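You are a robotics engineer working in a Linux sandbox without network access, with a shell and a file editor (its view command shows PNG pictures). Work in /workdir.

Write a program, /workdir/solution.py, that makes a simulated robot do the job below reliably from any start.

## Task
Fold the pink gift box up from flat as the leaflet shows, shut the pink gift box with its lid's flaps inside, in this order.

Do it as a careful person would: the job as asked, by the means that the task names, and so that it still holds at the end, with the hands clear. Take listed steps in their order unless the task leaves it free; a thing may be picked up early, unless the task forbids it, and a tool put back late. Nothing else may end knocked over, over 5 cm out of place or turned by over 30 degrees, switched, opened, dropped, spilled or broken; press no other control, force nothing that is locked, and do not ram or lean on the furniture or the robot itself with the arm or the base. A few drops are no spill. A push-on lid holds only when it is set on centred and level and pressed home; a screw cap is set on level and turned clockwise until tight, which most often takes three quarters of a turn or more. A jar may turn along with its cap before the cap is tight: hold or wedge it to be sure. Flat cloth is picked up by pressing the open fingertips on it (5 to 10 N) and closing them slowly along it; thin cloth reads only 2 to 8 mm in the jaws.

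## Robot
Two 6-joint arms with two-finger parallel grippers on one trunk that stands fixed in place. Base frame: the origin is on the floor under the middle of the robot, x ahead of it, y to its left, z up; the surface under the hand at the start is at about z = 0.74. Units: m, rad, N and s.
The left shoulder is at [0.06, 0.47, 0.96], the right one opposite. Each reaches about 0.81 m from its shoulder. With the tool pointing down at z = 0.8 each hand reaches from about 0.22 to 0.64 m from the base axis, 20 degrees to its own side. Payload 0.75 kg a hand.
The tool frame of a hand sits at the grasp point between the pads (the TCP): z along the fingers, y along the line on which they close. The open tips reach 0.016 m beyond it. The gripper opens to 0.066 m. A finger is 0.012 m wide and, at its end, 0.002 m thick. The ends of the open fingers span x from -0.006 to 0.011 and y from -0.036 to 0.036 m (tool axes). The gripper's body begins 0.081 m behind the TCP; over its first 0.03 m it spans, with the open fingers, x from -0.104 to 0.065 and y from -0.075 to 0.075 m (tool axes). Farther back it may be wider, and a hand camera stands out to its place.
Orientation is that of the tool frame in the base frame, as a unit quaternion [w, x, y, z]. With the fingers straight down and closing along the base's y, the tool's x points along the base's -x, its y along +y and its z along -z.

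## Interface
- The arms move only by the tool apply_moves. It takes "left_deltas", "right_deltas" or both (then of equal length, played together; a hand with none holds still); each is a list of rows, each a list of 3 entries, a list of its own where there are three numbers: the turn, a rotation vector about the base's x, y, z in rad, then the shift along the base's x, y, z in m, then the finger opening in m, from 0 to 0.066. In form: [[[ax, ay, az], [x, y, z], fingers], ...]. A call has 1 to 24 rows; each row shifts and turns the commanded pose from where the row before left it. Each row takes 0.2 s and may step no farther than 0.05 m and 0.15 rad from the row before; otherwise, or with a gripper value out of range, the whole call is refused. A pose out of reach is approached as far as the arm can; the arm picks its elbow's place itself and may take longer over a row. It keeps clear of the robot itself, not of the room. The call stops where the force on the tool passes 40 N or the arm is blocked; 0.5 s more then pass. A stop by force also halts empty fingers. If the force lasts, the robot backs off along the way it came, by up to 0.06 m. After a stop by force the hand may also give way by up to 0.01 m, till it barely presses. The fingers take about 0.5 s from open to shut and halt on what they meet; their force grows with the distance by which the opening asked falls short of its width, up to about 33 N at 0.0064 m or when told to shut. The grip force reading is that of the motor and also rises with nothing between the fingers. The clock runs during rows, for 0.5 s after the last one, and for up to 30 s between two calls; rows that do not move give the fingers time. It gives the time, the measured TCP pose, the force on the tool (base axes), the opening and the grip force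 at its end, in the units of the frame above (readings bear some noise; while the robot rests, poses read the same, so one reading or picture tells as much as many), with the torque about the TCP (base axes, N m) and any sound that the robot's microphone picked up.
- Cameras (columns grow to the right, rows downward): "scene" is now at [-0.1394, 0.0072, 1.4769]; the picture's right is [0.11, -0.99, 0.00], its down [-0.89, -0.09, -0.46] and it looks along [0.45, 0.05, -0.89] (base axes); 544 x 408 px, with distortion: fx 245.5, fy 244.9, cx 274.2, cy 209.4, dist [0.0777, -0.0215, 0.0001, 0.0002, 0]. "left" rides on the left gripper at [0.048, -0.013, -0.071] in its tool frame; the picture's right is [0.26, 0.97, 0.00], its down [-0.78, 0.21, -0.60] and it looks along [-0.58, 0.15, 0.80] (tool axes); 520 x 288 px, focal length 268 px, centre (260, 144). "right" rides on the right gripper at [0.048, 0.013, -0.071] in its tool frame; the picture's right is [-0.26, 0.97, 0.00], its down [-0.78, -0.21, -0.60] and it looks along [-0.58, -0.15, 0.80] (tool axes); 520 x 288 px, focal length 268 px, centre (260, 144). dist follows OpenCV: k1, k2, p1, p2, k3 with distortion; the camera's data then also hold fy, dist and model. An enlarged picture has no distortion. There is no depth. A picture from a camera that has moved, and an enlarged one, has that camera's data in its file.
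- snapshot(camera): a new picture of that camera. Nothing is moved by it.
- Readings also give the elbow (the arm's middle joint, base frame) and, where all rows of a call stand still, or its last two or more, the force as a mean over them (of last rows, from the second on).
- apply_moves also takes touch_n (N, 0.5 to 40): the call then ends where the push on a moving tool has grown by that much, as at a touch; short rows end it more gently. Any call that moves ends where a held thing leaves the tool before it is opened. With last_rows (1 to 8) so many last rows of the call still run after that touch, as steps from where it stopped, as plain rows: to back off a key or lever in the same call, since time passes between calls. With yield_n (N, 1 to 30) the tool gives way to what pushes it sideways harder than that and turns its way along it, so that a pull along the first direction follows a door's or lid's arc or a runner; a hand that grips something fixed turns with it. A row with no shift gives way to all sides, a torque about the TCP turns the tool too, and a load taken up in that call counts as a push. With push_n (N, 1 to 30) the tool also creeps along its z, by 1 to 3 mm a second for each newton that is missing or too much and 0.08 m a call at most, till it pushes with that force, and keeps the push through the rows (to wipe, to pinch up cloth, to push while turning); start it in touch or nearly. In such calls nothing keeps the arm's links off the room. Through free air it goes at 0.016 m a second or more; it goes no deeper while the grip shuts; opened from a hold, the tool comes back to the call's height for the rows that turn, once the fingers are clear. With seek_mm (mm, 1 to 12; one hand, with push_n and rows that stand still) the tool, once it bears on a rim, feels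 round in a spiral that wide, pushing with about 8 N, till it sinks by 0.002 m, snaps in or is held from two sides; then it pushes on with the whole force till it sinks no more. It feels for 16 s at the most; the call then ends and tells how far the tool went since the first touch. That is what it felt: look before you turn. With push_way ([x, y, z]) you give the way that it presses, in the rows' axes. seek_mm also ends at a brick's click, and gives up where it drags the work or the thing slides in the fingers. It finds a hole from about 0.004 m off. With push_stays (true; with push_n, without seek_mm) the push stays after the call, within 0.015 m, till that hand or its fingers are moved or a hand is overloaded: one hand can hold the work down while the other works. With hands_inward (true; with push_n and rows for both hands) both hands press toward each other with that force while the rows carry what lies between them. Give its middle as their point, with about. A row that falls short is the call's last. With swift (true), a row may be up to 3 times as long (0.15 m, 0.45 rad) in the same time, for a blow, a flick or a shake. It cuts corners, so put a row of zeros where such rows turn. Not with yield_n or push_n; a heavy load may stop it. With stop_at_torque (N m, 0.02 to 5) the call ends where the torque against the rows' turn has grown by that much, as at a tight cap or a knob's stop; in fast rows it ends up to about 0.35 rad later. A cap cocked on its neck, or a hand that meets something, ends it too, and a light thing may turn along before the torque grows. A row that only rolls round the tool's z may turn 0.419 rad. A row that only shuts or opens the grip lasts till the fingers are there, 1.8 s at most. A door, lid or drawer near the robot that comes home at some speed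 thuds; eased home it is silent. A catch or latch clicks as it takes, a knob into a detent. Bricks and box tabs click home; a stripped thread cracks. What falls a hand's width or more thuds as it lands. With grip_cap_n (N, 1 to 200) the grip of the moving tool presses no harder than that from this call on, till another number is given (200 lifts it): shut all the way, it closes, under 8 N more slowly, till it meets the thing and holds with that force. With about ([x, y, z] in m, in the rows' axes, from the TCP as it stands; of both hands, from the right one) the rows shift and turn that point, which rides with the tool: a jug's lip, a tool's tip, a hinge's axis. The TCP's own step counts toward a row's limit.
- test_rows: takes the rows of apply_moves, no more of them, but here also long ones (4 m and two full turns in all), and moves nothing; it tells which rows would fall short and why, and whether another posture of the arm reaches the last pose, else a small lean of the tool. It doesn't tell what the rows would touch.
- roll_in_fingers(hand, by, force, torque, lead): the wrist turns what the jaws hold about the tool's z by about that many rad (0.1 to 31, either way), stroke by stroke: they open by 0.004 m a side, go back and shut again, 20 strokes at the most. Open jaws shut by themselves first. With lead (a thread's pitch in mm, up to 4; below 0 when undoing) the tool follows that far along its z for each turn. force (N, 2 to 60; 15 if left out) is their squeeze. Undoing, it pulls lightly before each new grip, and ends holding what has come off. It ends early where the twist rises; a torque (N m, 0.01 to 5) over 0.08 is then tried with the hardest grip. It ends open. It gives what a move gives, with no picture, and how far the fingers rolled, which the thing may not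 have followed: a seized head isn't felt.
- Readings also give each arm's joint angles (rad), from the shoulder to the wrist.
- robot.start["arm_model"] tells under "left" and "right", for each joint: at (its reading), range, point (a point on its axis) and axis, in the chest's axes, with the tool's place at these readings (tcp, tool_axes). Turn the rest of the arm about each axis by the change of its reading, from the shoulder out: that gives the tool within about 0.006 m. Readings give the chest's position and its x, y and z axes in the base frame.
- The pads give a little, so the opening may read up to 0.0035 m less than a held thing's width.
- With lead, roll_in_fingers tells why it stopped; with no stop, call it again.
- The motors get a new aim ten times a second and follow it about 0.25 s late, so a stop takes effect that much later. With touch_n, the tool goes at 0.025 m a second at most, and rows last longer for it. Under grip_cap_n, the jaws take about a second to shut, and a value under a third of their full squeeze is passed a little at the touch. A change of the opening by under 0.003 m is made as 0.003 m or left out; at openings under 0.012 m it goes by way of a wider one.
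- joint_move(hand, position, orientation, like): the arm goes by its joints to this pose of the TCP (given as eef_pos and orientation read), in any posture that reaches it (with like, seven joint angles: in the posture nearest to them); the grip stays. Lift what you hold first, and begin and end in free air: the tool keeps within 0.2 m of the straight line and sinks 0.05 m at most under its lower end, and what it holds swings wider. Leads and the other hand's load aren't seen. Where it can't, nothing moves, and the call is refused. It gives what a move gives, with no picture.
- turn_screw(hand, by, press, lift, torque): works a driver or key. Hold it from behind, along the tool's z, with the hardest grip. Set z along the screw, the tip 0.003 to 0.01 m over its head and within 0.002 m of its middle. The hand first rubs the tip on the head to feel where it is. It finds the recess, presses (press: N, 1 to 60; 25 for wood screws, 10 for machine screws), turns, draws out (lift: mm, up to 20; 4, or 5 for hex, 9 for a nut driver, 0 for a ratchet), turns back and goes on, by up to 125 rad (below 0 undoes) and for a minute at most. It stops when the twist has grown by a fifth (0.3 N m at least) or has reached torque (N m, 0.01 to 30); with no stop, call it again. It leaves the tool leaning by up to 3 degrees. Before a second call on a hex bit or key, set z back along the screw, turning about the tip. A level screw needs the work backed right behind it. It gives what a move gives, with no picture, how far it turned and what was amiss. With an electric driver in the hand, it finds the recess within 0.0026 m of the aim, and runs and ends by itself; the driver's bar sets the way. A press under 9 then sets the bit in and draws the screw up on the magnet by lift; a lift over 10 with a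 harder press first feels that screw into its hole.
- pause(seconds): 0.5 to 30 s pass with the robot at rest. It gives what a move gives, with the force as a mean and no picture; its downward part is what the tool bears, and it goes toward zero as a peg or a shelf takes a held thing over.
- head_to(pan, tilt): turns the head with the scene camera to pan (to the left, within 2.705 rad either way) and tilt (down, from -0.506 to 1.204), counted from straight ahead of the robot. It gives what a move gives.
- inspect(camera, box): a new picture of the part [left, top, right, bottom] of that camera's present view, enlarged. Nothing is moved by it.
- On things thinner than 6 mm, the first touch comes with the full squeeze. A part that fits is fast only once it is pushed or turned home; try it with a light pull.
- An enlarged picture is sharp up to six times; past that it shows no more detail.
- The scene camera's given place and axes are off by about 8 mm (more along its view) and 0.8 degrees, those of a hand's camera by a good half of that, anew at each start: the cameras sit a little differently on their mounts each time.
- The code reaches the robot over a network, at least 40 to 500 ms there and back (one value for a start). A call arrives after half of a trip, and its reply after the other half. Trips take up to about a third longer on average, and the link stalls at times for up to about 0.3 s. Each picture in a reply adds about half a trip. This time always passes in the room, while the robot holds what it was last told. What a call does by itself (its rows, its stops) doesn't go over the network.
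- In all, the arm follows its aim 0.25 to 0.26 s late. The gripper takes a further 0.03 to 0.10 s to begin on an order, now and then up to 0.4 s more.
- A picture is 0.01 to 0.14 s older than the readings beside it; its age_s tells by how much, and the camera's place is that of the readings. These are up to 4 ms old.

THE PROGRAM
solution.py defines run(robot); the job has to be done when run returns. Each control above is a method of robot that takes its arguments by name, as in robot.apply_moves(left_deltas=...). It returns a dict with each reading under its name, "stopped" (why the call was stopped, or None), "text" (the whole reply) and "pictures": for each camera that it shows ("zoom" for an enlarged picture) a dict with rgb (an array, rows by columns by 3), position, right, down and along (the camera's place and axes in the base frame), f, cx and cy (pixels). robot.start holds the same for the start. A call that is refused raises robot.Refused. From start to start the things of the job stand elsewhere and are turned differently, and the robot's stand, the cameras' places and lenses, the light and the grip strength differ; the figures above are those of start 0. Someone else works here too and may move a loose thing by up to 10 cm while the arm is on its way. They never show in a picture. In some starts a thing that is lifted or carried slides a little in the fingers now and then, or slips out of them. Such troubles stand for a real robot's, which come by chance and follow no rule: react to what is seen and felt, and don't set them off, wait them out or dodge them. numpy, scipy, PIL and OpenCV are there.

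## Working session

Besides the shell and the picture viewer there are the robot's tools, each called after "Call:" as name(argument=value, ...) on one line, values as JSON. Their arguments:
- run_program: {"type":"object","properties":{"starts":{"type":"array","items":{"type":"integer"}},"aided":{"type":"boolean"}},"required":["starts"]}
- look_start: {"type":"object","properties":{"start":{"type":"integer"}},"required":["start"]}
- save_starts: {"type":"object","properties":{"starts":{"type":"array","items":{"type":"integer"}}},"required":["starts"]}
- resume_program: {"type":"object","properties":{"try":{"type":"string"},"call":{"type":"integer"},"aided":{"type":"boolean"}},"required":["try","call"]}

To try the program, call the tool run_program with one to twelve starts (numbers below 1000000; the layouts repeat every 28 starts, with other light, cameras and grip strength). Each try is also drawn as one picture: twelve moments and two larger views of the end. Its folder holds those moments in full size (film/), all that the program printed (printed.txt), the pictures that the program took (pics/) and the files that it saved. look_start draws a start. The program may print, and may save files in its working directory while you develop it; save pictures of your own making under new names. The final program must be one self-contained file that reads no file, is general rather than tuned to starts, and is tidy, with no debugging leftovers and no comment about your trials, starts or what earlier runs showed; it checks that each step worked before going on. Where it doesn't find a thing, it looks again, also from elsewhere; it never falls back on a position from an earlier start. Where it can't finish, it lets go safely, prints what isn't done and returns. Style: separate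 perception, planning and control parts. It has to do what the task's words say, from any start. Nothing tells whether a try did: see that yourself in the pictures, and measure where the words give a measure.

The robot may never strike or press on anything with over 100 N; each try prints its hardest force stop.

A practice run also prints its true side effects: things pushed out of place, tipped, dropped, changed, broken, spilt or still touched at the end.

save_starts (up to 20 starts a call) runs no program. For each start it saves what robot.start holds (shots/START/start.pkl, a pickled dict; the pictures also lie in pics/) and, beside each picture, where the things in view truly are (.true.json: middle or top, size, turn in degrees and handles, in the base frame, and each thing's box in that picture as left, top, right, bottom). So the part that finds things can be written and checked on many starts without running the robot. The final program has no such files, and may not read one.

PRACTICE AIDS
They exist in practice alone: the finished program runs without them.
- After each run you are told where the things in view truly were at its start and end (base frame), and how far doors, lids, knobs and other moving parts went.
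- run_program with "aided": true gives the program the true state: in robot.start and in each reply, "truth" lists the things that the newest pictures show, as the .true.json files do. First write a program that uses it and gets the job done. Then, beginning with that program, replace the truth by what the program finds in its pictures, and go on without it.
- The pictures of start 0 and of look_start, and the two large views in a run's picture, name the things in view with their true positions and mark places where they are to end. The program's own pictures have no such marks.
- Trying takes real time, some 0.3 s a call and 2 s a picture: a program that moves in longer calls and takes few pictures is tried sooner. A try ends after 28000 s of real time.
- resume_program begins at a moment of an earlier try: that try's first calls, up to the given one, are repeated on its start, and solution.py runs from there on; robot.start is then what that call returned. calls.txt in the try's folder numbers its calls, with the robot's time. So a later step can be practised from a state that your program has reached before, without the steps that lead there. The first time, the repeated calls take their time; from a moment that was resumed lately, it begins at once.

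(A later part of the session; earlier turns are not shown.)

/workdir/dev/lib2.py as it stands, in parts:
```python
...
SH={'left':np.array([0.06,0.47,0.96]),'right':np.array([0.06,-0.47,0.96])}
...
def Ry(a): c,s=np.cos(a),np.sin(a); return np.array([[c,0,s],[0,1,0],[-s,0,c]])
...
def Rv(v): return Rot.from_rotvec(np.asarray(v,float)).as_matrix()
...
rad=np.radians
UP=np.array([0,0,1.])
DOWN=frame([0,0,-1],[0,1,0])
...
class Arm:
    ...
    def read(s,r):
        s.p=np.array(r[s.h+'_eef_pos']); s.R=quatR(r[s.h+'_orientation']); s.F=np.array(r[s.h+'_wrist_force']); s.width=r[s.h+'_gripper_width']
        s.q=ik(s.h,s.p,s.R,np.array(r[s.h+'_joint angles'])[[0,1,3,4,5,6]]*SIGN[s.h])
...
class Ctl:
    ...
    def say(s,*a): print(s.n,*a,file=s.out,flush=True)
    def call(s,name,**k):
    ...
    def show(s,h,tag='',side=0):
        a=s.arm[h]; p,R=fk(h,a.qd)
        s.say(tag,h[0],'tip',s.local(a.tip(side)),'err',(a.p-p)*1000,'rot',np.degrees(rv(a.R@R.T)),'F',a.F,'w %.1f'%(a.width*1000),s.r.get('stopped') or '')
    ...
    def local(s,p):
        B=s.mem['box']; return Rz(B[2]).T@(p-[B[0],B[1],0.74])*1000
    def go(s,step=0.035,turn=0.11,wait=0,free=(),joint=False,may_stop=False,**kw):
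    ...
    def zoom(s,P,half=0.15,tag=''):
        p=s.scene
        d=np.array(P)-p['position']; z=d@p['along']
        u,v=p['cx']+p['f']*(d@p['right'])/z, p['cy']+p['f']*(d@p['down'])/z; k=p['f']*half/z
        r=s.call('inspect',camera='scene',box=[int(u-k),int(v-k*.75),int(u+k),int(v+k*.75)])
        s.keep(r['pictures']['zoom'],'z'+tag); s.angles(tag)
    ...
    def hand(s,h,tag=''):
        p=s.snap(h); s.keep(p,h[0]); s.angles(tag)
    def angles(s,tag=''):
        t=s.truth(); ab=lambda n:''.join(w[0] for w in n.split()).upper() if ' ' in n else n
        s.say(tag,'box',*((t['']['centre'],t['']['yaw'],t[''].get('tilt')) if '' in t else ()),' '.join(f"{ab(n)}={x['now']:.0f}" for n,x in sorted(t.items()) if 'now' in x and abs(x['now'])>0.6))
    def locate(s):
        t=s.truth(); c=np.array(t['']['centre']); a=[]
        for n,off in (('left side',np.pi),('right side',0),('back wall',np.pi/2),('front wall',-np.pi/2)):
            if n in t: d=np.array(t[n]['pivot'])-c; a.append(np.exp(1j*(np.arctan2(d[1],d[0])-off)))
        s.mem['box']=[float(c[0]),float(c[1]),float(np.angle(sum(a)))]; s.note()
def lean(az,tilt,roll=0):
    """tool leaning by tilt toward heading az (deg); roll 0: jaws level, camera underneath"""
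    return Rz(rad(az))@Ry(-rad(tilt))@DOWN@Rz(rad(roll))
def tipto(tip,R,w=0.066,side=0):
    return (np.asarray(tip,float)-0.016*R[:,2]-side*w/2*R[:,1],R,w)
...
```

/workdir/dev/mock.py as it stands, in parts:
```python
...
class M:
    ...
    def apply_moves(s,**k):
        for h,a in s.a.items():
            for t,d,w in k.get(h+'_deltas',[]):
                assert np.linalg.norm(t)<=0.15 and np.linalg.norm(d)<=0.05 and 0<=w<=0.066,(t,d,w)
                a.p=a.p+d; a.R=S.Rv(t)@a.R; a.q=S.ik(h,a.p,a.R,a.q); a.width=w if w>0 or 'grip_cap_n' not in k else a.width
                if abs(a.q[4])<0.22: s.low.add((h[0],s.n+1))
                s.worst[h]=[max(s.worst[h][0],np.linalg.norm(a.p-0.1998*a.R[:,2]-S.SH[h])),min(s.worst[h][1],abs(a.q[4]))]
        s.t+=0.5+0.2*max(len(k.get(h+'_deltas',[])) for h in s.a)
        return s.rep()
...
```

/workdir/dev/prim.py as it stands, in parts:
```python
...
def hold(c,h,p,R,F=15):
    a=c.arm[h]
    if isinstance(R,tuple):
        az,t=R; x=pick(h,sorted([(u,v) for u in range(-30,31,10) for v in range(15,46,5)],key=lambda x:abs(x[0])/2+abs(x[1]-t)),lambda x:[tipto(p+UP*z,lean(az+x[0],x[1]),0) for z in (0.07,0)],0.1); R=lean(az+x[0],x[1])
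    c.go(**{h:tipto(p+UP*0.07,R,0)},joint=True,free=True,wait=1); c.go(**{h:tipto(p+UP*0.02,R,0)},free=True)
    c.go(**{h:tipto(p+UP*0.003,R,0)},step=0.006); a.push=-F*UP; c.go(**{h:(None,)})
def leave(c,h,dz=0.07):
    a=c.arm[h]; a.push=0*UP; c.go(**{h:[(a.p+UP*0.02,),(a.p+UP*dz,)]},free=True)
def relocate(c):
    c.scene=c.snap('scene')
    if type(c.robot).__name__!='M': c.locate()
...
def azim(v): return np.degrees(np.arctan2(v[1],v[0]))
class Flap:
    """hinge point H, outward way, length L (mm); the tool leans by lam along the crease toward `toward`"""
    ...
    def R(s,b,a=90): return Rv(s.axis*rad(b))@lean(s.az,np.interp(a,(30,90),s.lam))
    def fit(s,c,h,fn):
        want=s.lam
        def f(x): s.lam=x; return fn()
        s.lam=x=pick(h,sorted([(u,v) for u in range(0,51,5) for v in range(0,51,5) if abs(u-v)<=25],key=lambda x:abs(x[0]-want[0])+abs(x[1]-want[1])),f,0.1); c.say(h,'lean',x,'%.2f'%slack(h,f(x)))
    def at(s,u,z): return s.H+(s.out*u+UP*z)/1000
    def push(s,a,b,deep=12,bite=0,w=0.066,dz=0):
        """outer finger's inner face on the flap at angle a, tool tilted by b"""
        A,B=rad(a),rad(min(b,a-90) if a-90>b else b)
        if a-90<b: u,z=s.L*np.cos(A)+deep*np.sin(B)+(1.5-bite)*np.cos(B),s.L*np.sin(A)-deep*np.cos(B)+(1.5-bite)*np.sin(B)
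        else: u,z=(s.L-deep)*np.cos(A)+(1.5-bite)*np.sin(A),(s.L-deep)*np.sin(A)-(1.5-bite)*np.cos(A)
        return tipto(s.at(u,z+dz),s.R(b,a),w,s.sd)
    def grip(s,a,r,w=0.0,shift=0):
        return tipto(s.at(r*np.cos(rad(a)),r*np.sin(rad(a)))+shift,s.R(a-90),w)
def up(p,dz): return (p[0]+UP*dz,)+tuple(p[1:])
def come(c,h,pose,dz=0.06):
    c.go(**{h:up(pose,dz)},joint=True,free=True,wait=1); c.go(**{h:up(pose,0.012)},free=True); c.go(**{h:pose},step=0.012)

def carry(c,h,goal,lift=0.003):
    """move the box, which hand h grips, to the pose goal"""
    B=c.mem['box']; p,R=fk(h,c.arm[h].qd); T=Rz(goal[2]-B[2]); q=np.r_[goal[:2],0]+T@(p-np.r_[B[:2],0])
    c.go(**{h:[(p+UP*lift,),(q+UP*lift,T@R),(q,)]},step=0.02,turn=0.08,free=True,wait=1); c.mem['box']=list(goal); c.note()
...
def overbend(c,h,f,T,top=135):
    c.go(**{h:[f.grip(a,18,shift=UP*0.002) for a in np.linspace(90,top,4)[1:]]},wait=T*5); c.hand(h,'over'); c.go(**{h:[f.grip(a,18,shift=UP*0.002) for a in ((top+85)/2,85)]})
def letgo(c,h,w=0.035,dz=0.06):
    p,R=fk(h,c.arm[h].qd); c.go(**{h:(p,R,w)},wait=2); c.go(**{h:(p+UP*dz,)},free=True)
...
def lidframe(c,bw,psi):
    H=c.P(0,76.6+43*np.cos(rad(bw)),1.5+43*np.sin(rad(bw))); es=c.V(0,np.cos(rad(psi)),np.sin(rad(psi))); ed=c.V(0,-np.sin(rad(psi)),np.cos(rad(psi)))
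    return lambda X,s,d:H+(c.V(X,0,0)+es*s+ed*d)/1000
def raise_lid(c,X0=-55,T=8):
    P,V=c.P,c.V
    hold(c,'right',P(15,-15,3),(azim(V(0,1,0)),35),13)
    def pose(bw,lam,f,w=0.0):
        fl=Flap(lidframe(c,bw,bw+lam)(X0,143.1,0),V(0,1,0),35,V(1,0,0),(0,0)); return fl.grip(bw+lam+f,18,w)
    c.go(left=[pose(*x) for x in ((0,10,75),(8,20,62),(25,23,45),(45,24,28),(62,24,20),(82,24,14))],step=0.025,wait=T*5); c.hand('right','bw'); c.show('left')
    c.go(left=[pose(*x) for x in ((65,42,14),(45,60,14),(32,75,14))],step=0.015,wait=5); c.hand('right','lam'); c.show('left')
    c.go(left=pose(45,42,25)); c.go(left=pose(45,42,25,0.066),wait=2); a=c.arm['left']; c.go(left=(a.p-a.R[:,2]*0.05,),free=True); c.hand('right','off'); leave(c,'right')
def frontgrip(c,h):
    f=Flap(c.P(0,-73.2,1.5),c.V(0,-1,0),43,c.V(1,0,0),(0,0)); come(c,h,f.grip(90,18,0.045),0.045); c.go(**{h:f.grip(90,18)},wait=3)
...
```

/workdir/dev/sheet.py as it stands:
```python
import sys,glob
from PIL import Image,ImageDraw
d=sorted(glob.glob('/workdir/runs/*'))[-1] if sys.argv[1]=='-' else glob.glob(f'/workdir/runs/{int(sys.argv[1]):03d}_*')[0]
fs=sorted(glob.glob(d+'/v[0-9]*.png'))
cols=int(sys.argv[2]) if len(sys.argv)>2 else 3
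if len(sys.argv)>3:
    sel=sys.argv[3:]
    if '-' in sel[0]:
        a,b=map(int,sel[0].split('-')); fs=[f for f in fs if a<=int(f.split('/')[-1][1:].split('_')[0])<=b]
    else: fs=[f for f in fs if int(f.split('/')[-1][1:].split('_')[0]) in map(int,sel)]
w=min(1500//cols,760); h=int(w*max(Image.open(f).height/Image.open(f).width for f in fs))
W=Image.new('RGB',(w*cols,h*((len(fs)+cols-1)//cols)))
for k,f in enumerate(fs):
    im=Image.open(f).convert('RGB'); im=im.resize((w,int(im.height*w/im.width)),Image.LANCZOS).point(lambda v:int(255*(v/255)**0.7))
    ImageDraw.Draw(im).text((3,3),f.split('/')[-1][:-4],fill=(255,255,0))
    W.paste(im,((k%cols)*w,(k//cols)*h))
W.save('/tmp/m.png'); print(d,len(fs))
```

```bash
cd /workdir/dev; python3 - <<'E'
s=open('mock.py').read()
s=s.replace("if abs(a.q[4])<0.22: s.low.add((h[0],s.n+1))","if abs(a.q[4])<0.22: s.low.add((h[0],s.n+1))\n                if np.linalg.norm(a.p-0.1998*a.R[:,2]-S.SH[h])>0.585: s.low.add((h[0]+'far',s.n+1))")
open('mock.py','w').write(s)
E
cat > e18.py <<'E'
def main(c):
    P,V=c.P,c.V; h='left'
    f=Flap(P(-55,262.7,1.5),V(0,1,0),35,V(1,0,0),(0,0))
    c.go(left=[f.push(72,-18,10,0),f.push(72,-18,17,0)]+[f.push(72,-18,17,0,w) for w in (0.05,0.035,0.02,0.008)]+[f.grip(72,18)],wait=3); leave(c,'right')
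    c.go(left=f.grip(90,18)); carry(c,h,(0.36,0.08,0)); f=Flap(P(-55,262.7,1.5),V(0,1,0),35,V(1,0,0),(0,0)); overbend(c,h,f,2,125)
    raise_lid(c); c.go(left=(P(0,200,220),DOWN),joint=True); relocate(c); c.zoom(P(0,50,60),0.25); frontgrip(c,'right'); carry(c,'right',(0.43,0,-np.pi/2)); letgo(c,'right',0.04); relocate(c); c.say(c.mem['box']); c.zoom(P(0,50,60),0.25)
E
./b e18 35 314
```

```text
ok 9 lines t=53 {'left': [0.542, 0.421], 'right': [0.576, 0.512]} near singular: []
```

Call:
resume_program(try="runs/035_start0", call=314, aided=true)

```text
start 0: the program ran to its end; ended at 525 s after 35 calls; force stops 0; side effects: none; picture: runs/036_start0/film.png
truly, at the start (base frame, m): pink gift box middle [0.471, 0.002, 0.741], turned -1.0 degrees; pink gift box left front ear middle [0.356, -0.096, 0.741], turned to -0.0 degrees (shut 90.0, open 0.0); pink gift box inner wall middle [0.468, -0.146, 0.741], turned to 0.0 degrees (shut 90.0, open 0.0); pink gift box wall top middle [0.468, -0.122, 0.741], turned to -0.0 degrees (shut 90.0, open 0.0); pink gift box left back ear middle [0.36, 0.102, 0.741], turned to 0.0 degrees (shut 90.0, open 0.0); pink gift box front wall middle [0.469, -0.097, 0.741], turned to -0.0 degrees (shut 90.0, open 0.0); pink gift box left lid wing middle [0.372, 0.198, 0.741], turned to 0.0 degrees (shut 90.0, open 0.0); pink gift box left side middle [0.358, 0.004, 0.741], turned to 0.0 degrees (shut 90.0, open 0.0); pink gift box back wall middle [0.473, 0.1, 0.741], turned to -0.0 degrees (shut 90.0, open 0.0); pink gift box lid middle [0.475, 0.193, 0.741], turned to 0.0 degrees (shut 90.0, open 0.0); pink gift box right front ear middle [0.582, -0.101, 0.741], turned to -0.0 degrees (shut 90.0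, open 0.0); pink gift box lid flap middle [0.477, 0.281, 0.741], turned to 0.0 degrees (shut 90.0, open 0.0); pink gift box right side middle [0.584, -0.001, 0.741], turned to 0.0 degrees (shut 90.0, open 0.0); pink gift box right back ear middle [0.586, 0.097, 0.741], turned to 0.0 degrees (shut 90.0, open 0.0); pink gift box right lid wing middle [0.579, 0.193, 0.741], turned to 0.0 degrees (shut 90.0, open 0.0); leaflet middle [0.743, -0.09, 0.873], turned -89.0 degrees
truly, at the end (base frame, m): pink gift box middle [0.43, 0.007, 0.741], turned -86.0 degrees; pink gift box wall top middle [0.357, 0.003, 0.785], turned to 84.7 degrees (shut 90.0, open 0.0); pink gift box inner wall middle [0.361, 0.003, 0.764], turned to 94.3 degrees (shut 90.0, open 0.0); pink gift box front wall middle [0.354, 0.002, 0.763], turned to 89.3 degrees (shut 90.0, open 0.0); pink gift box right side middle [0.436, -0.084, 0.763], turned to 88.9 degrees (shut 90.0, open 0.0); pink gift box left side middle [0.425, 0.099, 0.763], turned to 88.9 degrees (shut 90.0, open 0.0); pink gift box right back ear middle [0.51, -0.055, 0.763], turned to 85.3 degrees (shut 90.0, open 0.0); pink gift box left back ear middle [0.502, 0.08, 0.763], turned to 82.1 degrees (shut 90.0, open 0.0); pink gift box back wall middle [0.526, 0.014, 0.752], turned to 28.8 degrees (shut 90.0, open 0.0); pink gift box lid middle [0.568, 0.016, 0.83], turned to 41.7 degrees (shut 90.0, open 0.0); pink gift box right lid wing middle [0.562, -0.079, 0.837], turned to 60.5 degrees (shut 90.0, open 0.0); pink gift box left lid wing middle [0.55, 0.11, 0.837], turned to 59.8 degrees (shut 90.0, open 0.0); pink gift box lid flap middle [0.591, 0.018, 0.914], turned to 25.0 degrees (shut 90.0, open 0.0); leaflet middle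 [0.743, -0.09, 0.873], turned -89.0 degrees; blue vent cap middle [0.495, 0.56, 0.748], turned -90.0 degrees; refill bottle middle [0.585, 0.56, 0.767], turned -90.0 degrees
truly, parts that move: pink gift box left front ear turns from 90 (shut) to 0 (open) degrees: -0 at the start, -0 to 89.8 on the way, 89.5 at the end; pink gift box inner wall turns from 90 (shut) to 0 (open) degrees: 0 at the start, 0 to 95 on the way, 94.3 at the end; pink gift box wall top turns from 90 (shut) to 0 (open) degrees: -0 at the start, -0 to 88.2 on the way, 84.7 at the end; pink gift box left back ear turns from 90 (shut) to 0 (open) degrees: 0 at the start, 0 to 86.9 on the way, 82.1 at the end; pink gift box front wall turns from 90 (shut) to 0 (open) degrees: -0 at the start, -0 to 90.3 on the way, 89.3 at the end; pink gift box left lid wing turns from 90 (shut) to 0 (open) degrees: 0 at the start, 0 to 109.7 on the way, 59.8 at the end; pink gift box left side turns from 90 (shut) to 0 (open) degrees: 0 at the start, 0 to 89.7 on the way, 88.9 at the end; pink gift box back wall turns from 90 (shut) to 0 (open) degrees: -0 at the start, -0.7 to 60.6 on the way, 28.8 at the end
```

```bash
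cd /workdir; dev/o; python3 dev/sheet.py - 3
```

```text
321 over box [0.35, 0.071, 0.744] -3.0 4 FW=89 IW=91 LBE=80 LLW=60 LS=90 LF=126 RBE=85 RLW=61 RS=89 WT=88
330 bw box [0.353, 0.074, 0.742] -4.0 0 BW=61 FW=89 IW=92 LBE=87 LLW=60 LS=89 lid=57 LF=4 RBE=87 RLW=61 RS=89 WT=87
330 l tip [-60.6 21.1 182.5] err [-5.7 -13.2 -14.9] rot [0.9 1.4 -3.1] F [-8.2 9.2 -1.1] w 2.7 
332 lam box [0.353, 0.074, 0.741] -4.0 0 BW=27 FW=89 IW=92 LBE=82 LLW=60 LS=89 lid=86 LF=10 RBE=86 RLW=61 RS=89 WT=87
332 l tip [-59.3 50.3 169.] err [-4.5 -11.6 -7.6] rot [-0. 0.8 -3.] F [-2.9 -1.7 7.5] w 2.7 
336 off box [0.353, 0.073, 0.741] -4.0 0 BW=30 FW=89 IW=92 LBE=82 LLW=60 LS=89 lid=44 LF=25 RBE=86 RLW=61 RS=89 WT=87
340 box [0.351, 0.071, 0.741] -4.0 0 BW=30 FW=89 IW=92 LBE=82 LFE=90 LLW=60 LS=89 lid=43 LF=25 RBE=85 RLW=60 RS=89 WT=87
348 [0.43, 0.007, -1.5081283026647523]
349 box [0.43, 0.007, 0.741] -86.0 0 BW=29 FW=89 IW=94 LBE=82 LLW=60 LS=89 lid=42 LF=25 RBE=85 RLW=60 RS=89 WT=85
/workdir/runs/036_start0 6
```

View /tmp/m.png

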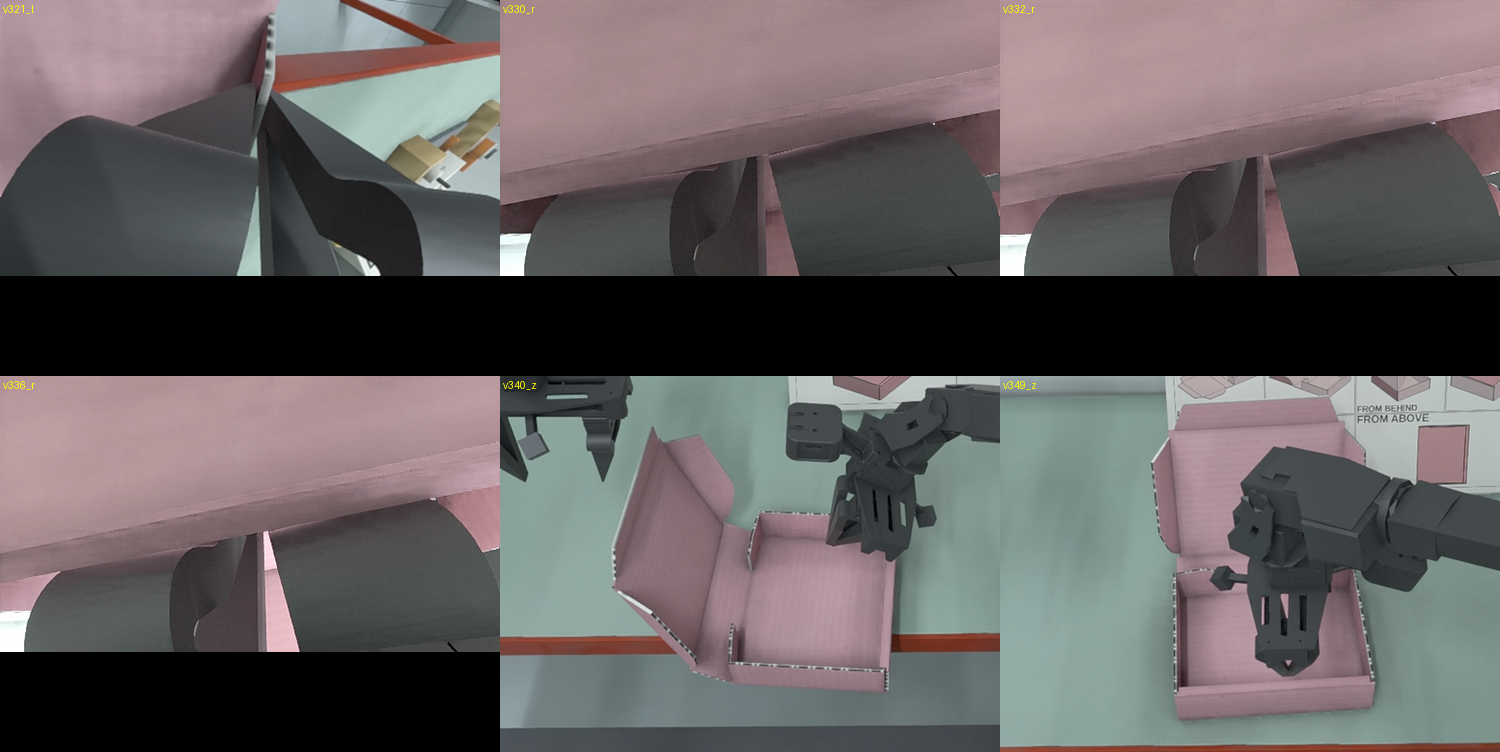

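```bash
cd /workdir/dev; cat >> prim.py <<'E'
def bwof(psi): return np.interp(psi,(0,60,130,160,180),(0,30,60,77,90))
def lidat(c,psi): return lidframe(c,bwof(psi),psi)
def sweep_lid(c,end=126):
    P,V=c.P,c.V; az=azim(V(0,-1,0))
    def flank(psi,t,deep,X,gap=0):
        R=lean(az,t); return tipto(lidat(c,psi)(X,144.6+gap,-1.5)+(R[:,2]*deep+R[:,0]*6)/1000,R,0)
    def face(psi,t,s,X):
        R=lean(az,t); return tipto(lidat(c,psi)(X,s,-1.5)+R[:,0]*0.006,R,0)
    come(c,'left',flank(0,40,20,-72,28),0.05); c.go(left=[flank(0,40,20,-72,-2)],step=0.012)
    c.go(left=[flank(15,45,22,-72,-2),flank(30,55,26,-66,-2),flank(45,62,32,-58)],step=0.02); c.zoom(P(0,100,70),0.25,'45')
    c.go(left=[face(60,62,110,-50),face(80,58,106,-40),face(100,48,102,-35)],step=0.02); c.zoom(P(0,100,70),0.25,'100')
    c.go(left=[face(115,40,100,-35),face(end,30,100,-35)],step=0.015); c.zoom(P(0,50,70),0.2,'end'); c.show('left')
def clamp(c,psi,tilt,w,t=25,X=-35,s=100,up=0):
    R=Rv(c.V(0,-np.cos(rad(psi)),-np.sin(rad(psi)))*rad(tilt)*-1)@lean(azim(c.V(0,-1,0)),t)
    sd=np.sign(R[:,1]@c.V(1,0,0))
    return tipto(lidat(c,psi)(X,s,-1.5-up)+R[:,0]*0.004,R,w,sd)
def wingtip(c,psi,X,s=92,d=22,out=15,t=10):
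    R=Ry(0)@Rv(c.V(0,1,0)*rad(out))@lean(azim(c.V(0,1,0)),t)
    return tipto(lidat(c,psi)(X,s,d),R,0)
E
cat > e19.py <<'E'
def main(c):
    P,V=c.P,c.V; h='left'
    f=Flap(P(-55,262.7,1.5),V(0,1,0),35,V(1,0,0),(0,0))
    c.go(left=[f.push(72,-18,10,0),f.push(72,-18,17,0)]+[f.push(72,-18,17,0,w) for w in (0.05,0.035,0.02,0.008)]+[f.grip(72,18)],wait=3); leave(c,'right')
    c.go(left=f.grip(90,18)); carry(c,h,(0.36,-0.11,0)); f=Flap(P(-55,262.7,1.5),V(0,1,0),35,V(1,0,0),(0,0))
    hold(c,'right',P(15,-25,3),lean(azim(V(0,1,0)),33,180),13)
    def poke(a,b,r=23,bite=2,w=0.03):
        A=rad(a); return tipto(f.at(r*np.cos(A)+(1.5-bite)*np.sin(A),r*np.sin(A)-(1.5-bite)*np.cos(A)),f.R(b),w,f.sd)
    c.go(left=[poke(90,0,12,0,0.03),poke(90,-15,22,0)],step=0.01,wait=1); c.hand(h,'open')
    for L in ((105,120,135),(150,165),(178,)):
        c.go(left=[poke(a,-15,bite=4) for a in L],step=0.007); c.hand(h,str(L[-1])); c.show(h,side=f.sd)
    c.arm[h].push=-8*UP; c.go(left=(None,),wait=15); c.hand(h,'press'); c.arm[h].push=0*UP
    c.go(left=[poke(a,-15,bite=0) for a in (150,120,90,70)],step=0.012); c.go(left=up(poke(70,-15,bite=-10),0.05),free=True); c.hand(h,'off')
    sweep_lid(c)
    a=c.arm['right']; a.push=0*UP; c.go(right=[(a.p-a.R[:,2]*0.02,),(a.p-a.R[:,2]*0.08+V(0,-0.02,0),)],free=True); c.zoom(P(0,50,70),0.2,'free')
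    c.say(clamp(c,126,20,0.066)[1][:,2], c.local(clamp(c,126,20,0.066)[0]))
    c.go(left=[clamp(c,126,0,0.033),clamp(c,126,0,0.066),clamp(c,126,22,0.066)],step=0.012); c.zoom(P(0,50,70),0.2,'clamp')
    c.go(right=up(wingtip(c,126,125),0.03),joint=True,free=True,wait=1); c.go(right=wingtip(c,126,112),free=True); c.zoom(P(0,50,70),0.2,'r')
E
./b e19 35 314; cat /tmp/mock/out.txt | grep -v box
```

```text
ok 17 lines t=52 {'left': [0.507, 0.421], 'right': [0.617, 0.47]} near singular: [('rfar', 352), ('rfar', 353), ('rfar', 354)]
328  l tip [-51.4 240.1  21.6] err [ 3.3 -4.4  5.7] rot [-0.4 -0.9 -0. ] F [ -0.9   4.3 -11.7] w 30.0 
330  l tip [-51.3 235.2  10.6] err [ 3.4 -4.6  5.6] rot [-0.3 -0.9  0. ] F [ -0.9   4.3 -11.7] w 30.0 
332  l tip [-51.1 234.9   5.3] err [ 3.6 -4.6  5.6] rot [-0.3 -0.9  0. ] F [ -0.9   4.3 -11.7] w 30.0 
347  l tip [-28.1  52.3 126.5] err [5.1 5.2 9.6] rot [ 0.6 -4.8  4.3] F [ -0.9   4.3 -11.7] w 0.0 
349 [ 0.3 -0.4 -0.9] [-71.5  42.1 125.5]
```

```bash
cd /workdir/dev; sed -i 's/(0.36,-0.11,0)/(0.36,-0.15,0)/; s/wingtip(c,126,125),0.03)/wingtip(c,126,120),0.03)/' e19.py; sed -i 's/d=22,out=15,t=10)/d=22,out=12,t=20)/' prim.py; cat >> e19.py <<'E'
    l,r=c.arm['left'],c.arm['right']
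    def both(psi,w=0.05,X=84): return clamp(c,psi,22,w),wingtip(c,psi,X)
    def go(L,**k): c.go(left=[both(*x)[0] for x in L],right=[both(*x)[1] for x in L],**k)
    def rep(t): c.zoom(P(0,50,50),0.17,t); c.show('left',side=-np.sign(l.R[:,1]@V(1,0,0))); c.show('right')
    go([(126,0.066,100)],step=0.006); l.push=V(5,0,0); r.push=V(-5,0,0); go([(126,0.058,92),(126,0.05,84)],step=0.004,wait=2); rep('in')
    go([(135,),(145,)],step=0.008); rep('145'); go([(152,),(160,)],step=0.008); rep('160')
    l.push=0*UP; r.push=0*UP; c.go(left=clamp(c,160,10,0.066),right=up(wingtip(c,160,110),0.02)); rep('rel'); c.go(right=up(wingtip(c,160,110),0.08))
    c.go(left=[clamp(c,166,-5,0.066)],step=0.008); rep('166'); c.go(left=[clamp(c,172,-5,0.066)],step=0.008); rep('172'); c.go(left=[clamp(c,180,-5,0.066)],step=0.008); rep('180')
    l.push=-8*UP; c.go(left=(None,),wait=3); rep('press'); leave(c,'left'); c.call('pause',seconds=3); c.zoom(P(0,50,50),0.17,'off')
E
./b e19 35 314
```

```text
['369 ValueError: left limit [-1.1  1.2  0.4 -0.3  1.1  0.5] at [ 293.2 -163.   801.6]'] 37 lines t=61 {'left': [0.587, 0.421], 'right': [0.552, 0.491]} near singular: [('lfar', 368)]
```

```bash
cd /workdir/dev; sed -i 's/(0.36,-0.15,0)/(0.36,-0.12,0)/' e19.py; sed -i 's/d=22,out=12,t=20)/d=22,out=12,t=25)/; s/w,t=25,X=-35/w,t=30,X=-35/' prim.py; ./b e19 35 314
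```

```text
ok 42 lines t=64 {'left': [0.55, 0.421], 'right': [0.555, 0.474]} near singular: []
```

Call:
resume_program(try="runs/035_start0", call=314, aided=true)

```text
start 0: the program ran to its end; ended at 548 s after 62 calls; force stops 0; side effects: gift box lid is still touched; picture: runs/037_start0/film.png
truly, at the start (base frame, m): pink gift box middle [0.471, 0.002, 0.741], turned -1.0 degrees; pink gift box left front ear middle [0.356, -0.096, 0.741], turned to -0.0 degrees (shut 90.0, open 0.0); pink gift box inner wall middle [0.468, -0.146, 0.741], turned to 0.0 degrees (shut 90.0, open 0.0); pink gift box wall top middle [0.468, -0.122, 0.741], turned to -0.0 degrees (shut 90.0, open 0.0); pink gift box left back ear middle [0.36, 0.102, 0.741], turned to 0.0 degrees (shut 90.0, open 0.0); pink gift box front wall middle [0.469, -0.097, 0.741], turned to -0.0 degrees (shut 90.0, open 0.0); pink gift box left lid wing middle [0.372, 0.198, 0.741], turned to 0.0 degrees (shut 90.0, open 0.0); pink gift box left side middle [0.358, 0.004, 0.741], turned to 0.0 degrees (shut 90.0, open 0.0); pink gift box back wall middle [0.473, 0.1, 0.741], turned to -0.0 degrees (shut 90.0, open 0.0); pink gift box lid middle [0.475, 0.193, 0.741], turned to 0.0 degrees (shut 90.0, open 0.0); pink gift box right front ear middle [0.582, -0.101, 0.741], turned to -0.0 degrees (shut 90.0, open 0.0); pink gift box lid flap middle [0.477, 0.281, 0.741], turned to 0.0 degrees (shut 90.0, open 0.0); pink gift box right side middle [0.584, -0.001, 0.741], turned to 0.0 degrees (shut 90.0, open 0.0); pink gift box right back ear middle [0.586, 0.097, 0.741], turned to 0.0 degrees (shut 90.0, open 0.0); pink gift box right lid wing middle [0.579, 0.193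, 0.741], turned to 0.0 degrees (shut 90.0, open 0.0); leaflet middle [0.743, -0.09, 0.873], turned -89.0 degrees
truly, at the end (base frame, m): pink gift box middle [0.404, -0.28, 0.741], turned 27.0 degrees; pink gift box left lid wing middle [0.259, -0.206, 0.823], turned to 59.7 degrees (shut 90.0, open 0.0); pink gift box right lid wing middle [0.429, -0.118, 0.822], turned to 55.1 degrees (shut 90.0, open 0.0); pink gift box lid middle [0.338, -0.152, 0.815], turned to 60.8 degrees (shut 90.0, open 0.0); pink gift box lid flap middle [0.331, -0.138, 0.896], turned to 54.3 degrees (shut 90.0, open 0.0); pink gift box right back ear middle [0.43, -0.182, 0.763], turned to 84.7 degrees (shut 90.0, open 0.0); pink gift box left back ear middle [0.308, -0.242, 0.763], turned to 79.5 degrees (shut 90.0, open 0.0); pink gift box right side middle [0.486, -0.238, 0.763], turned to 89.0 degrees (shut 90.0, open 0.0); pink gift box back wall middle [0.359, -0.193, 0.745], turned to 8.7 degrees (shut 90.0, open 0.0); pink gift box left side middle [0.322, -0.322, 0.763], turned to 88.9 degrees (shut 90.0, open 0.0); pink gift box wall top middle [0.437, -0.346, 0.785], turned to 88.0 degrees (shut 90.0, open 0.0); pink gift box inner wall middle [0.436, -0.342, 0.764], turned to 91.0 degrees (shut 90.0, open 0.0); leaflet middle [0.743, -0.09, 0.873], turned -89.0 degrees
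truly, parts that move: pink gift box left front ear turns from 90 (shut) to 0 (open) degrees: -0 at the start, -0 to -0 on the way, -0 at the end; pink gift box inner wall turns from 90 (shut) to 0 (open) degrees: 0 at the start, 0 to 91 on the way, 91 at the end; pink gift box wall top turns from 90 (shut) to 0 (open) degrees: -0 at the start, -0 to 88.1 on the way, 88 at the end; pink gift box left back ear turns from 90 (shut) to 0 (open) degrees: 0 at the start, 0 to 80.2 on the way, 79.5 at the end; pink gift box front wall turns from 90 (shut) to 0 (open) degrees: -0 at the start, -0 to 89.3 on the way, 89.3 at the end; pink gift box left lid wing turns from 90 (shut) to 0 (open) degrees: 0 at the start, 0 to 59.9 on the way, 59.7 at the end; pink gift box left side turns from 90 (shut) to 0 (open) degrees: 0 at the start, 0 to 89.5 on the way, 88.9 at the end; pink gift box back wall turns from 90 (shut) to 0 (open) degrees: -0 at the start, -0.1 to 23.6 on the way, 8.7 at the end
```

```bash
cd /workdir; dev/o | sed 's/FW=89 //;s/IW=91 //;s/ WT=88//;s/ RS=89//;s/ LS=[0-9]*//' | head -24; python3 dev/sheet.py - 4 320-358
```

```text
326 open box [0.347, -0.135, 0.741] -2.0 0 BW=1 LBE=79 LLW=60 lid=1 LF=58 RBE=85 RLW=61
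328 135 box [0.347, -0.135, 0.741] -2.0 0 LBE=79 LLW=60 LF=86 RBE=85 RLW=61
328 l tip [-50.8 255.3 11.4] err [4.5 10. -4.7] rot [1. 0.4 1.] F [-4.8 12.1 6.9] w 30.7 
330 165 box [0.347, -0.135, 0.741] -2.0 0 LBE=79 LLW=60 LF=75 RBE=85 RLW=61
330 l tip [-49.5 254.3 0.5] err [5.9 13.4 -4.7] rot [1.4 0.6 1.2] F [-4.2 13.7 7.3] w 31.1 
332 178 box [0.347, -0.136, 0.741] -2.0 0 LBE=79 LLW=60 LF=71 RBE=85 RLW=61
332 l tip [-49. 253.2 -3.8] err [6.4 12.7 -3.7] rot [1.4 0.5 1.1] F [-6.6 17.6 13.8] w 30.7 
334 press box [0.347, -0.136, 0.741] -2.0 0 LBE=79 LLW=60 LF=71 RBE=85 RLW=61
337 off box [0.347, -0.136, 0.741] -2.0 0 LBE=79 LLW=60 LF=54 RBE=85 RLW=60
343 45 box [0.349, -0.138, 0.741] -3.0 0 BW=17 LBE=79 LLW=60 lid=27 LF=54 RBE=85 RLW=60
345 100 box [0.349, -0.138, 0.741] -3.0 0 BW=23 LBE=80 LLW=60 lid=77 LF=54 RBE=85 RLW=60
347 end box [0.349, -0.138, 0.741] -3.0 0 BW=21 LBE=80 LLW=60 lid=108 LF=54 RBE=85 RLW=60
347 l tip [-57.9 36.3 108.2] err [-21.3 -10. -9.1] rot [-2.4 4.6 -3.5] F [-6.1 10.7 0.9] w 0.0 
349 free box [0.348, -0.147, 0.742] -1.0 0 BW=15 LBE=80 LLW=60 lid=109 LF=54 RBE=85 RLW=60
349 [0.3 -0.5 -0.8] [-71.6 43.2 124.5]
351 clamp box [0.368, -0.227, 0.741] 15.0 0 BW=9 LBE=80 LLW=60 lid=64 LF=54 RBE=85 RLW=60
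355 r box [0.368, -0.232, 0.741] 15.0 0 BW=9 LBE=80 LLW=60 lid=62 LF=54 RBE=85 RLW=60
358 in box [0.37, -0.234, 0.741] 17.0 0 BW=8 LBE=80 LLW=60 lid=60 LF=54 RBE=85 RLW=60
358 l tip [-83.6 40.7 84.8] err [0.1 9.9 -22.9] rot [1.6 4.2 -1.4] F [-3.3 7.9 -0.9] w 50.0 
358 r tip [69.2 33.8 97.] err [-14.5 6.7 -2.6] rot [-0.6 0.5 1.8] F [11.5 7.9 -3.9] w 0.0 
360 145 box [0.373, -0.244, 0.742] 18.0 0 BW=9 LBE=80 LLW=60 lid=66 LF=54 RBE=85 RLW=60
360 l tip [-81.8 17.9 62.4] err [1.5 12.9 -21.4] rot [1.8 4.6 -1.1] F [-3.7 9.9 3.5] w 50.0 
360 r tip [69.7 8.8 74.9] err [-14. 4.7 -1.3] rot [-0.6 0.3 1.8] F [2.4 0.6 3.2] w 0.0 
362 160 box [0.375, -0.252, 0.742] 18.0 0 BW=9 LBE=80 LLW=60 lid=67 LF=54 RBE=85 RLW=60
/workdir/runs/037_start0 13
```

View /tmp/m.png

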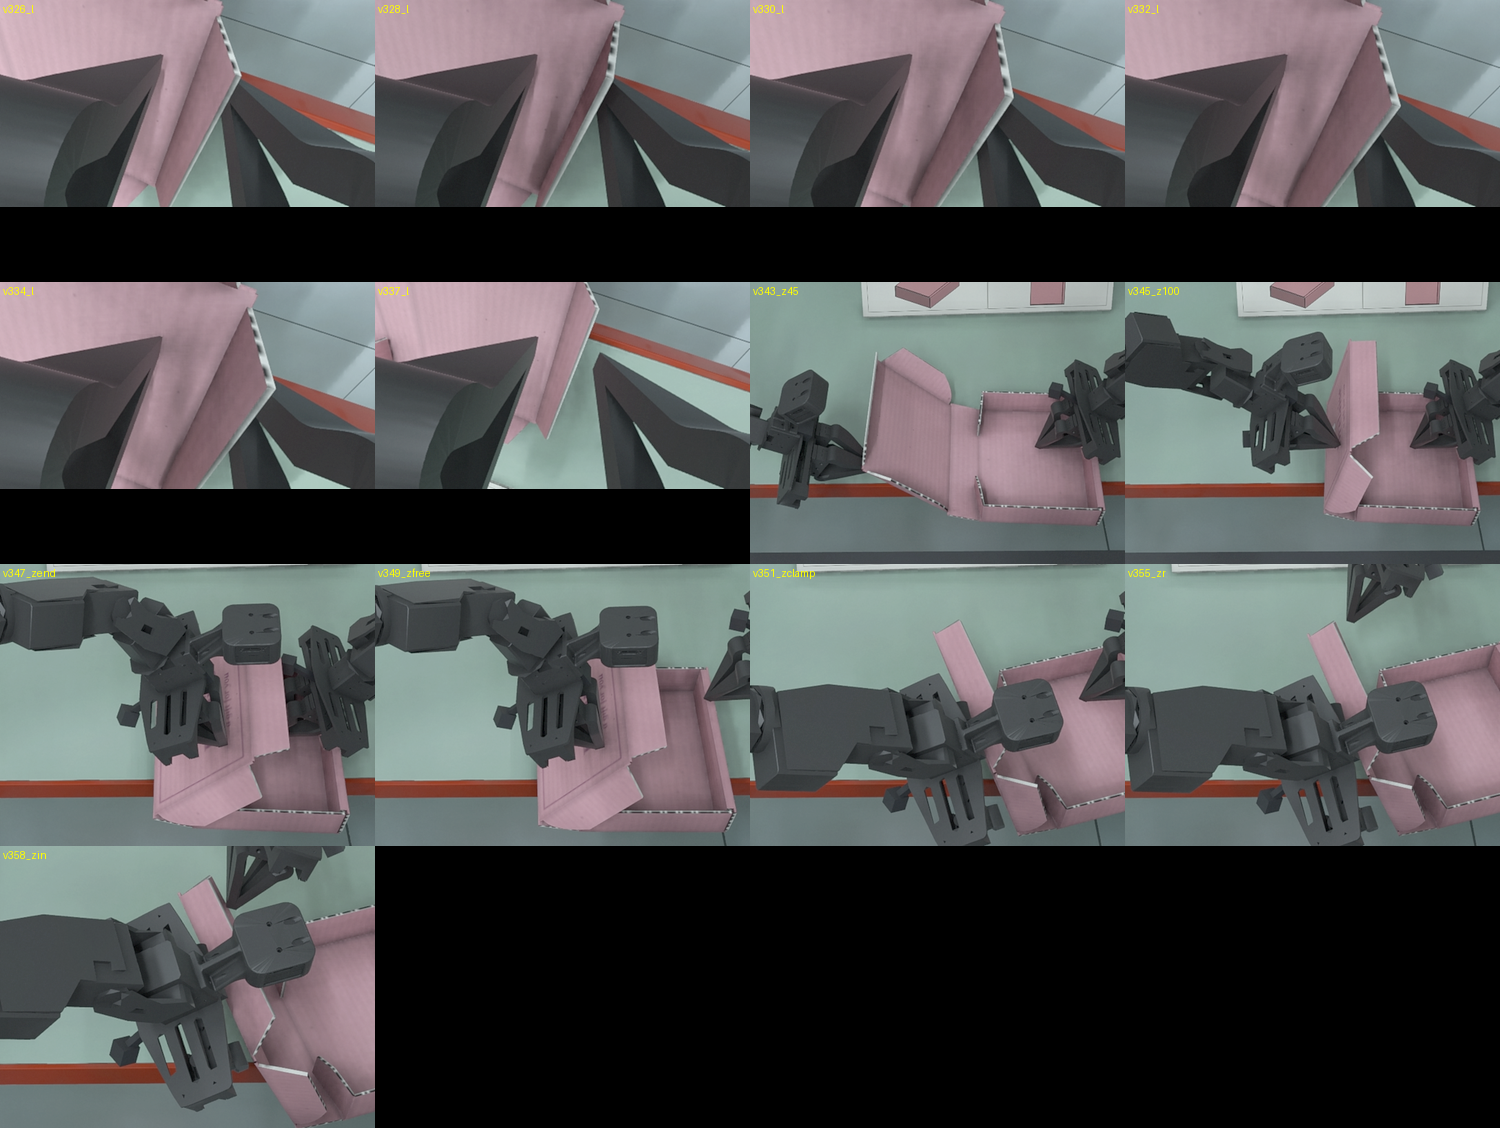

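```bash
cd /workdir/dev; cat e15.py e16.py e17.py; sed -n '/^def main/,$p' ../runs/035_start0/solution.py 2>/dev/null | head -20; ls ../runs/035_start0 | head -20 | tr '\n' ' '; cat ../runs/035_start0/out.txt | sed 's/  */ /g;s/FW=89 //;s/IW=91 //;s/ WT=88//;s/ RS=89//;s/ LS=[0-9]*//' | cut -c1-130
```

```text
def main(c):
    P,V=c.P,c.V
    pair(c,0,91.5,43.3,goal=(0.395,0.055,0)); c.say(c.mem['box'])
    hold(c,'right',P(0,-140,3),(azim(V(0,1,0)),25),13); ear(c,'left',1); ear(c,'left',-1,goal=(0.395,-0.055,0)); relocate(c); c.say(c.mem['box'])
    hold(c,'left',P(0,150,3),(azim(V(0,-1,0)),25),13); ear(c,'right',1); ear(c,'right',-1); leave(c,'left'); c.zoom(P(0,0,0),0.25)
def main(c):
    P,V=c.P,c.V
    ear(c,'right',1); ear(c,'right',-1); leave(c,'left'); relocate(c); c.say(c.mem['box'])
    wallgrip(c,'left',-91.5,30,43,25); front(c); letgo(c,'right'); letgo(c,'left'); c.zoom(P(0,-20,20),0.17)
def main(c):
    P,V=c.P,c.V; h='right'; a=c.arm[h]; c.locate()
    R=lean(90+np.degrees(c.mem['box'][2]),50); p=P(0,-76.6+20,46)
    c.go(right=tipto(p+UP*0.05,R,0),joint=True,free=True,wait=1); c.go(right=tipto(p+UP*0.015,R,0),free=True)
    for z in (0,-6,-12,-18):
        c.go(right=tipto(p+UP*z/1000,R,0),step=0.004,wait=2,may_stop=True); c.hand(h,str(z)); c.show(h)
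    leave(c,h,0.04); c.hand(h,'off')
    c.go(right=tipto(P(-50,-200,150),DOWN),joint=True); c.zoom(P(0,-50,20),0.1)
def main(c):
    P,V=c.P,c.V; c.locate()
    wallgrip(c,'right',-91.5,-10,43); carry(c,'right',(0.407,-0.195,0)); letgo(c,'right'); relocate(c); c.say(c.mem['box'])
    pair(c,205,87,35,dY=30,T=2,top=110,tl=22,goal=(0.347,-0.15,0)); c.say(c.mem['box'])
    lidflap(c); letgo(c,'left'); c.zoom(P(0,100,20),0.25)
calls.txt film film.png log.pkl out.txt pics printed.txt solution.py v262_r.png v264_r.png v266_r.png v274_zT.png v279_r.png v292_l.png v294_l.png v296_l.png v300_l.png v314_l.png v317_z.png 245 right lean (20, 20) 0.27
249 wall r tip [-89.5 -8.9 18.8] err [ 1.8 1.1 -0.7] rot [ 0.4 -0.4 -0. ] F [-5.3 -7.4 3.7] w 2.0 
253 [0.404, -0.19, 0.050706317030160514]
257 right lean (15, 20) 0.13
262 60 box [0.405, -0.191, 0.742] 3.0 0 LBE=80 LFE=90 LLW=26 RBE=85 RLW=10
264 120 box [0.418, -0.185, 0.742] 4.0 0 LBE=80 LFE=90 LLW=33 RBE=85 RLW=10
266 90 box [0.418, -0.184, 0.742] 4.0 0 LBE=80 LFE=90 LLW=31 RBE=85 RLW=10
267 grip r tip [-82. 176.3 24.6] err [4.5 1.8 5.2] rot [-0.8 -2. 0.6] F [ 8.5 12.1 -0.7] w 7.4 
273 T r tip [-19.7 178.5 155.3] err [-9.6 4. -8.1] rot [-3.7 -0. -0.6] F [-16. -15.1 4.2] w 2.0 
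274 T box [0.449, -0.183, 0.808] 4.0 47 LBE=80 LLW=46 lid=-1 LF=-2 RBE=85 RLW=46
279 over box [0.411, -0.192, 0.742] 3.0 0 LBE=80 LLW=110 RBE=85 RLW=24
283 near done box [0.411, -0.19, 0.742] 3.0 0 LBE=80 LLW=60 RBE=85 RLW=24
287 left lean (25, 20) 0.18
292 60 box [0.413, -0.187, 0.742] 4.0 0 LBE=80 LLW=60 RBE=85 RFE=90 RLW=47
294 120 box [0.414, -0.186, 0.742] 5.0 0 LBE=80 LLW=60 RBE=85 RFE=90 RLW=80
296 90 box [0.414, -0.186, 0.742] 5.0 0 LBE=80 LLW=60 RBE=85 RFE=90 RLW=61
297 grip l tip [ 90.5 234.6 23. ] err [ 3.5 -0. 3.5] rot [-0.7 0.2 0.7] F [-14.8 13.1 8. ] w 2.0 
300 over box [0.391, -0.192, 0.745] 0.0 2 BW=-1 LBE=80 LLW=60 lid=-2 LF=1 RBE=85 RLW=110
305 far done box [0.352, -0.152, 0.742] 3.0 0 LBE=80 LLW=60 LF=1 RBE=85 RLW=61
305 [0.352, -0.152, 0.0536952245342181]
314 60 box [0.352, -0.152, 0.742] 3.0 0 LBE=80 LLW=60 LF=67 RBE=85 RLW=61
315 !! stopped in row 6 (left hand): the force on the tool passed its limit at 40 N (the readings are from after the stop) (hand o
315 ValueError: stopped
317 box [0.366, -0.166, 0.742] 3.0 0 LBE=80 LLW=60 LF=65 RBE=85 RLW=60
```

```bash
cd /workdir/dev; cat >> prim.py <<'E'
def rise(c,h,f,a0,F=4):
    """outer finger raises the flap from a0 and the jaws take it"""
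    b=-18 if a0==0 else -5; a=c.arm[h]; z0=f.L*np.sin(rad(a0))+1.5; deep=16 if a0==0 else z0-8
    come(c,h,f.push(a0,b,deep,-10)); c.go(**{h:f.push(a0,b,deep,1)},step=0.006); a.push=-f.out*F
    c.go(**{h:[f.push(x,b,min(deep,13) if a0 else deep-x/20,2) for x in np.linspace(a0,70,8)]},step=0.007); c.hand(h,'70'); c.show(h,side=f.sd)
    a.push=-f.out*F/2; c.go(**{h:[f.push(75,-15,17,0,w) for w in (0.066,0.05,0.035,0.02,0.008)]+[f.grip(75,18)]},wait=3); a.push=0*UP
    c.go(**{h:f.grip(90,18)}); c.hand(h,'grip'); c.show(h)
def crease(c,h,f,T=3,r=18,low=178):
    a=c.arm[h]
    def tip(al,b,w): A=rad(al); return tipto(f.at(r*np.cos(A)+1.5*np.sin(A),r*np.sin(A)-1.5*np.cos(A)),f.R(b),w,f.sd)
    c.go(**{h:[f.grip(x,r,shift=UP*0.002) for x in (105,120,135)]},wait=1); c.hand(h,'135'); c.show(h)
    a.push=-5*UP; c.go(**{h:[tip(138,43,0.006),tip(140,36,0.013),tip(143,22,0.018),tip(146,8,0.025),tip(150,0,0.03)]},turn=0.07); c.hand(h,'open'); c.show(h,side=f.sd)
    a.push=-10*UP; c.go(**{h:[tip(165,-3,0.03),tip(low,-5,0.03)]},step=0.004,wait=5*T); c.hand(h,'flat'); c.show(h,side=f.sd); a.push=0*UP
    c.go(**{h:[tip(x,-5,0.04) for x in (150,125,100)]+[up(tip(80,0,0.045),0.003),up(tip(80,0,0.045),0.06)]},step=0.02,free=True); c.hand(h,'off')
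def pair2(c,Ym,X,L,dY,finish,gam=56,T=2,tl=22):
    P,V=c.P,c.V; g,p='right','left'
    hold(c,p,P(15,Ym+dY,3),(azim(V(0,-1,0)),33),13)
    near=Flap(P(-X,Ym-dY,1.5),V(-1,0,0),L,V(0,1,0),(15,20))
    arc=lambda y:near.grip(90,18,shift=V(2*X*(1-np.cos(rad(y))),0,2*X*np.sin(rad(y)))/1000)
    near.fit(c,g,lambda:[near.push(a,b) for a,b in ((0,-18),(40,-18),(70,-15),(90,0))]+[arc(gam),near.grip(135,18)])
    rise(c,g,near,0)
    leave(c,p); hold(c,p,P(X+L*0.55,Ym+dY*0.8,3),(azim(V(0,-1,0)),30),12)
    c.go(right=[arc(y) for y in np.linspace(0,gam,7)[1:]],step=0.02,may_stop=True); c.show(g,'T'); c.call('pause',seconds=T)
    a=c.arm[p]; a.push=0*UP; c.go(left=[(a.p+UP*0.02+V(0.005,0,0),),(a.p+UP*0.08+V(0.01,0.03,0),)],free=True)
    c.go(right=[arc(y) for y in np.linspace(gam,0,7)[1:]],step=0.02)
    finish(c,g,near); relocate(c); c.angles('near done')
    hold(c,g,P(-15,Ym-dY,3),(azim(V(0,1,0)),tl),13)
    far=Flap(P(X,Ym+dY,1.5),V(1,0,0),L,V(0,-1,0),(25,25)); a0=25
    far.fit(c,p,lambda:[up(far.push(a0,-5,8,-10),0.04),far.push(a0,-5,8,-10),far.push(70,-15),far.push(90,0),far.grip(135,18)])
    rise(c,p,far,a0); leave(c,g); finish(c,p,far); relocate(c); c.angles('far done')
E
cat > e20.py <<'E'
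def main(c):
    P,V=c.P,c.V; c.locate()
    pair2(c,205,87,35,30,crease); c.zoom(P(0,150,20),0.2)
E
grep -n "^25[0-4]" ../runs/035_start0/calls.txt | cut -c1-80; ./b e20 35 253
```

```text
250:250 365.8 s apply_moves
251:251 367.1 s apply_moves
252:252 368.3 s apply_moves
253:253 368.5 s snapshot
254:254 373.2 s apply_moves
ok 28 lines t=67 {'left': [0.575, 0.102], 'right': [0.565, 0.328]} near singular: [('l', 300), ('l', 302)]
```

```bash
cd /workdir/dev; sed -i 's/far.push(70,-15),far.push(90,0),far.grip(135,18)\]/far.push(70,-15),far.push(90,0)]+[far.grip(x,18) for x in (105,115,125,135)]/' prim.py; ./b e20 35 253; grep lean /tmp/mock/out.txt
```

```text
ok 28 lines t=67 {'left': [0.6, 0.357], 'right': [0.565, 0.328]} near singular: [('lfar', 296)]
258 right lean (15, 20) 0.11
289 left lean (25, 15) 0.13
```

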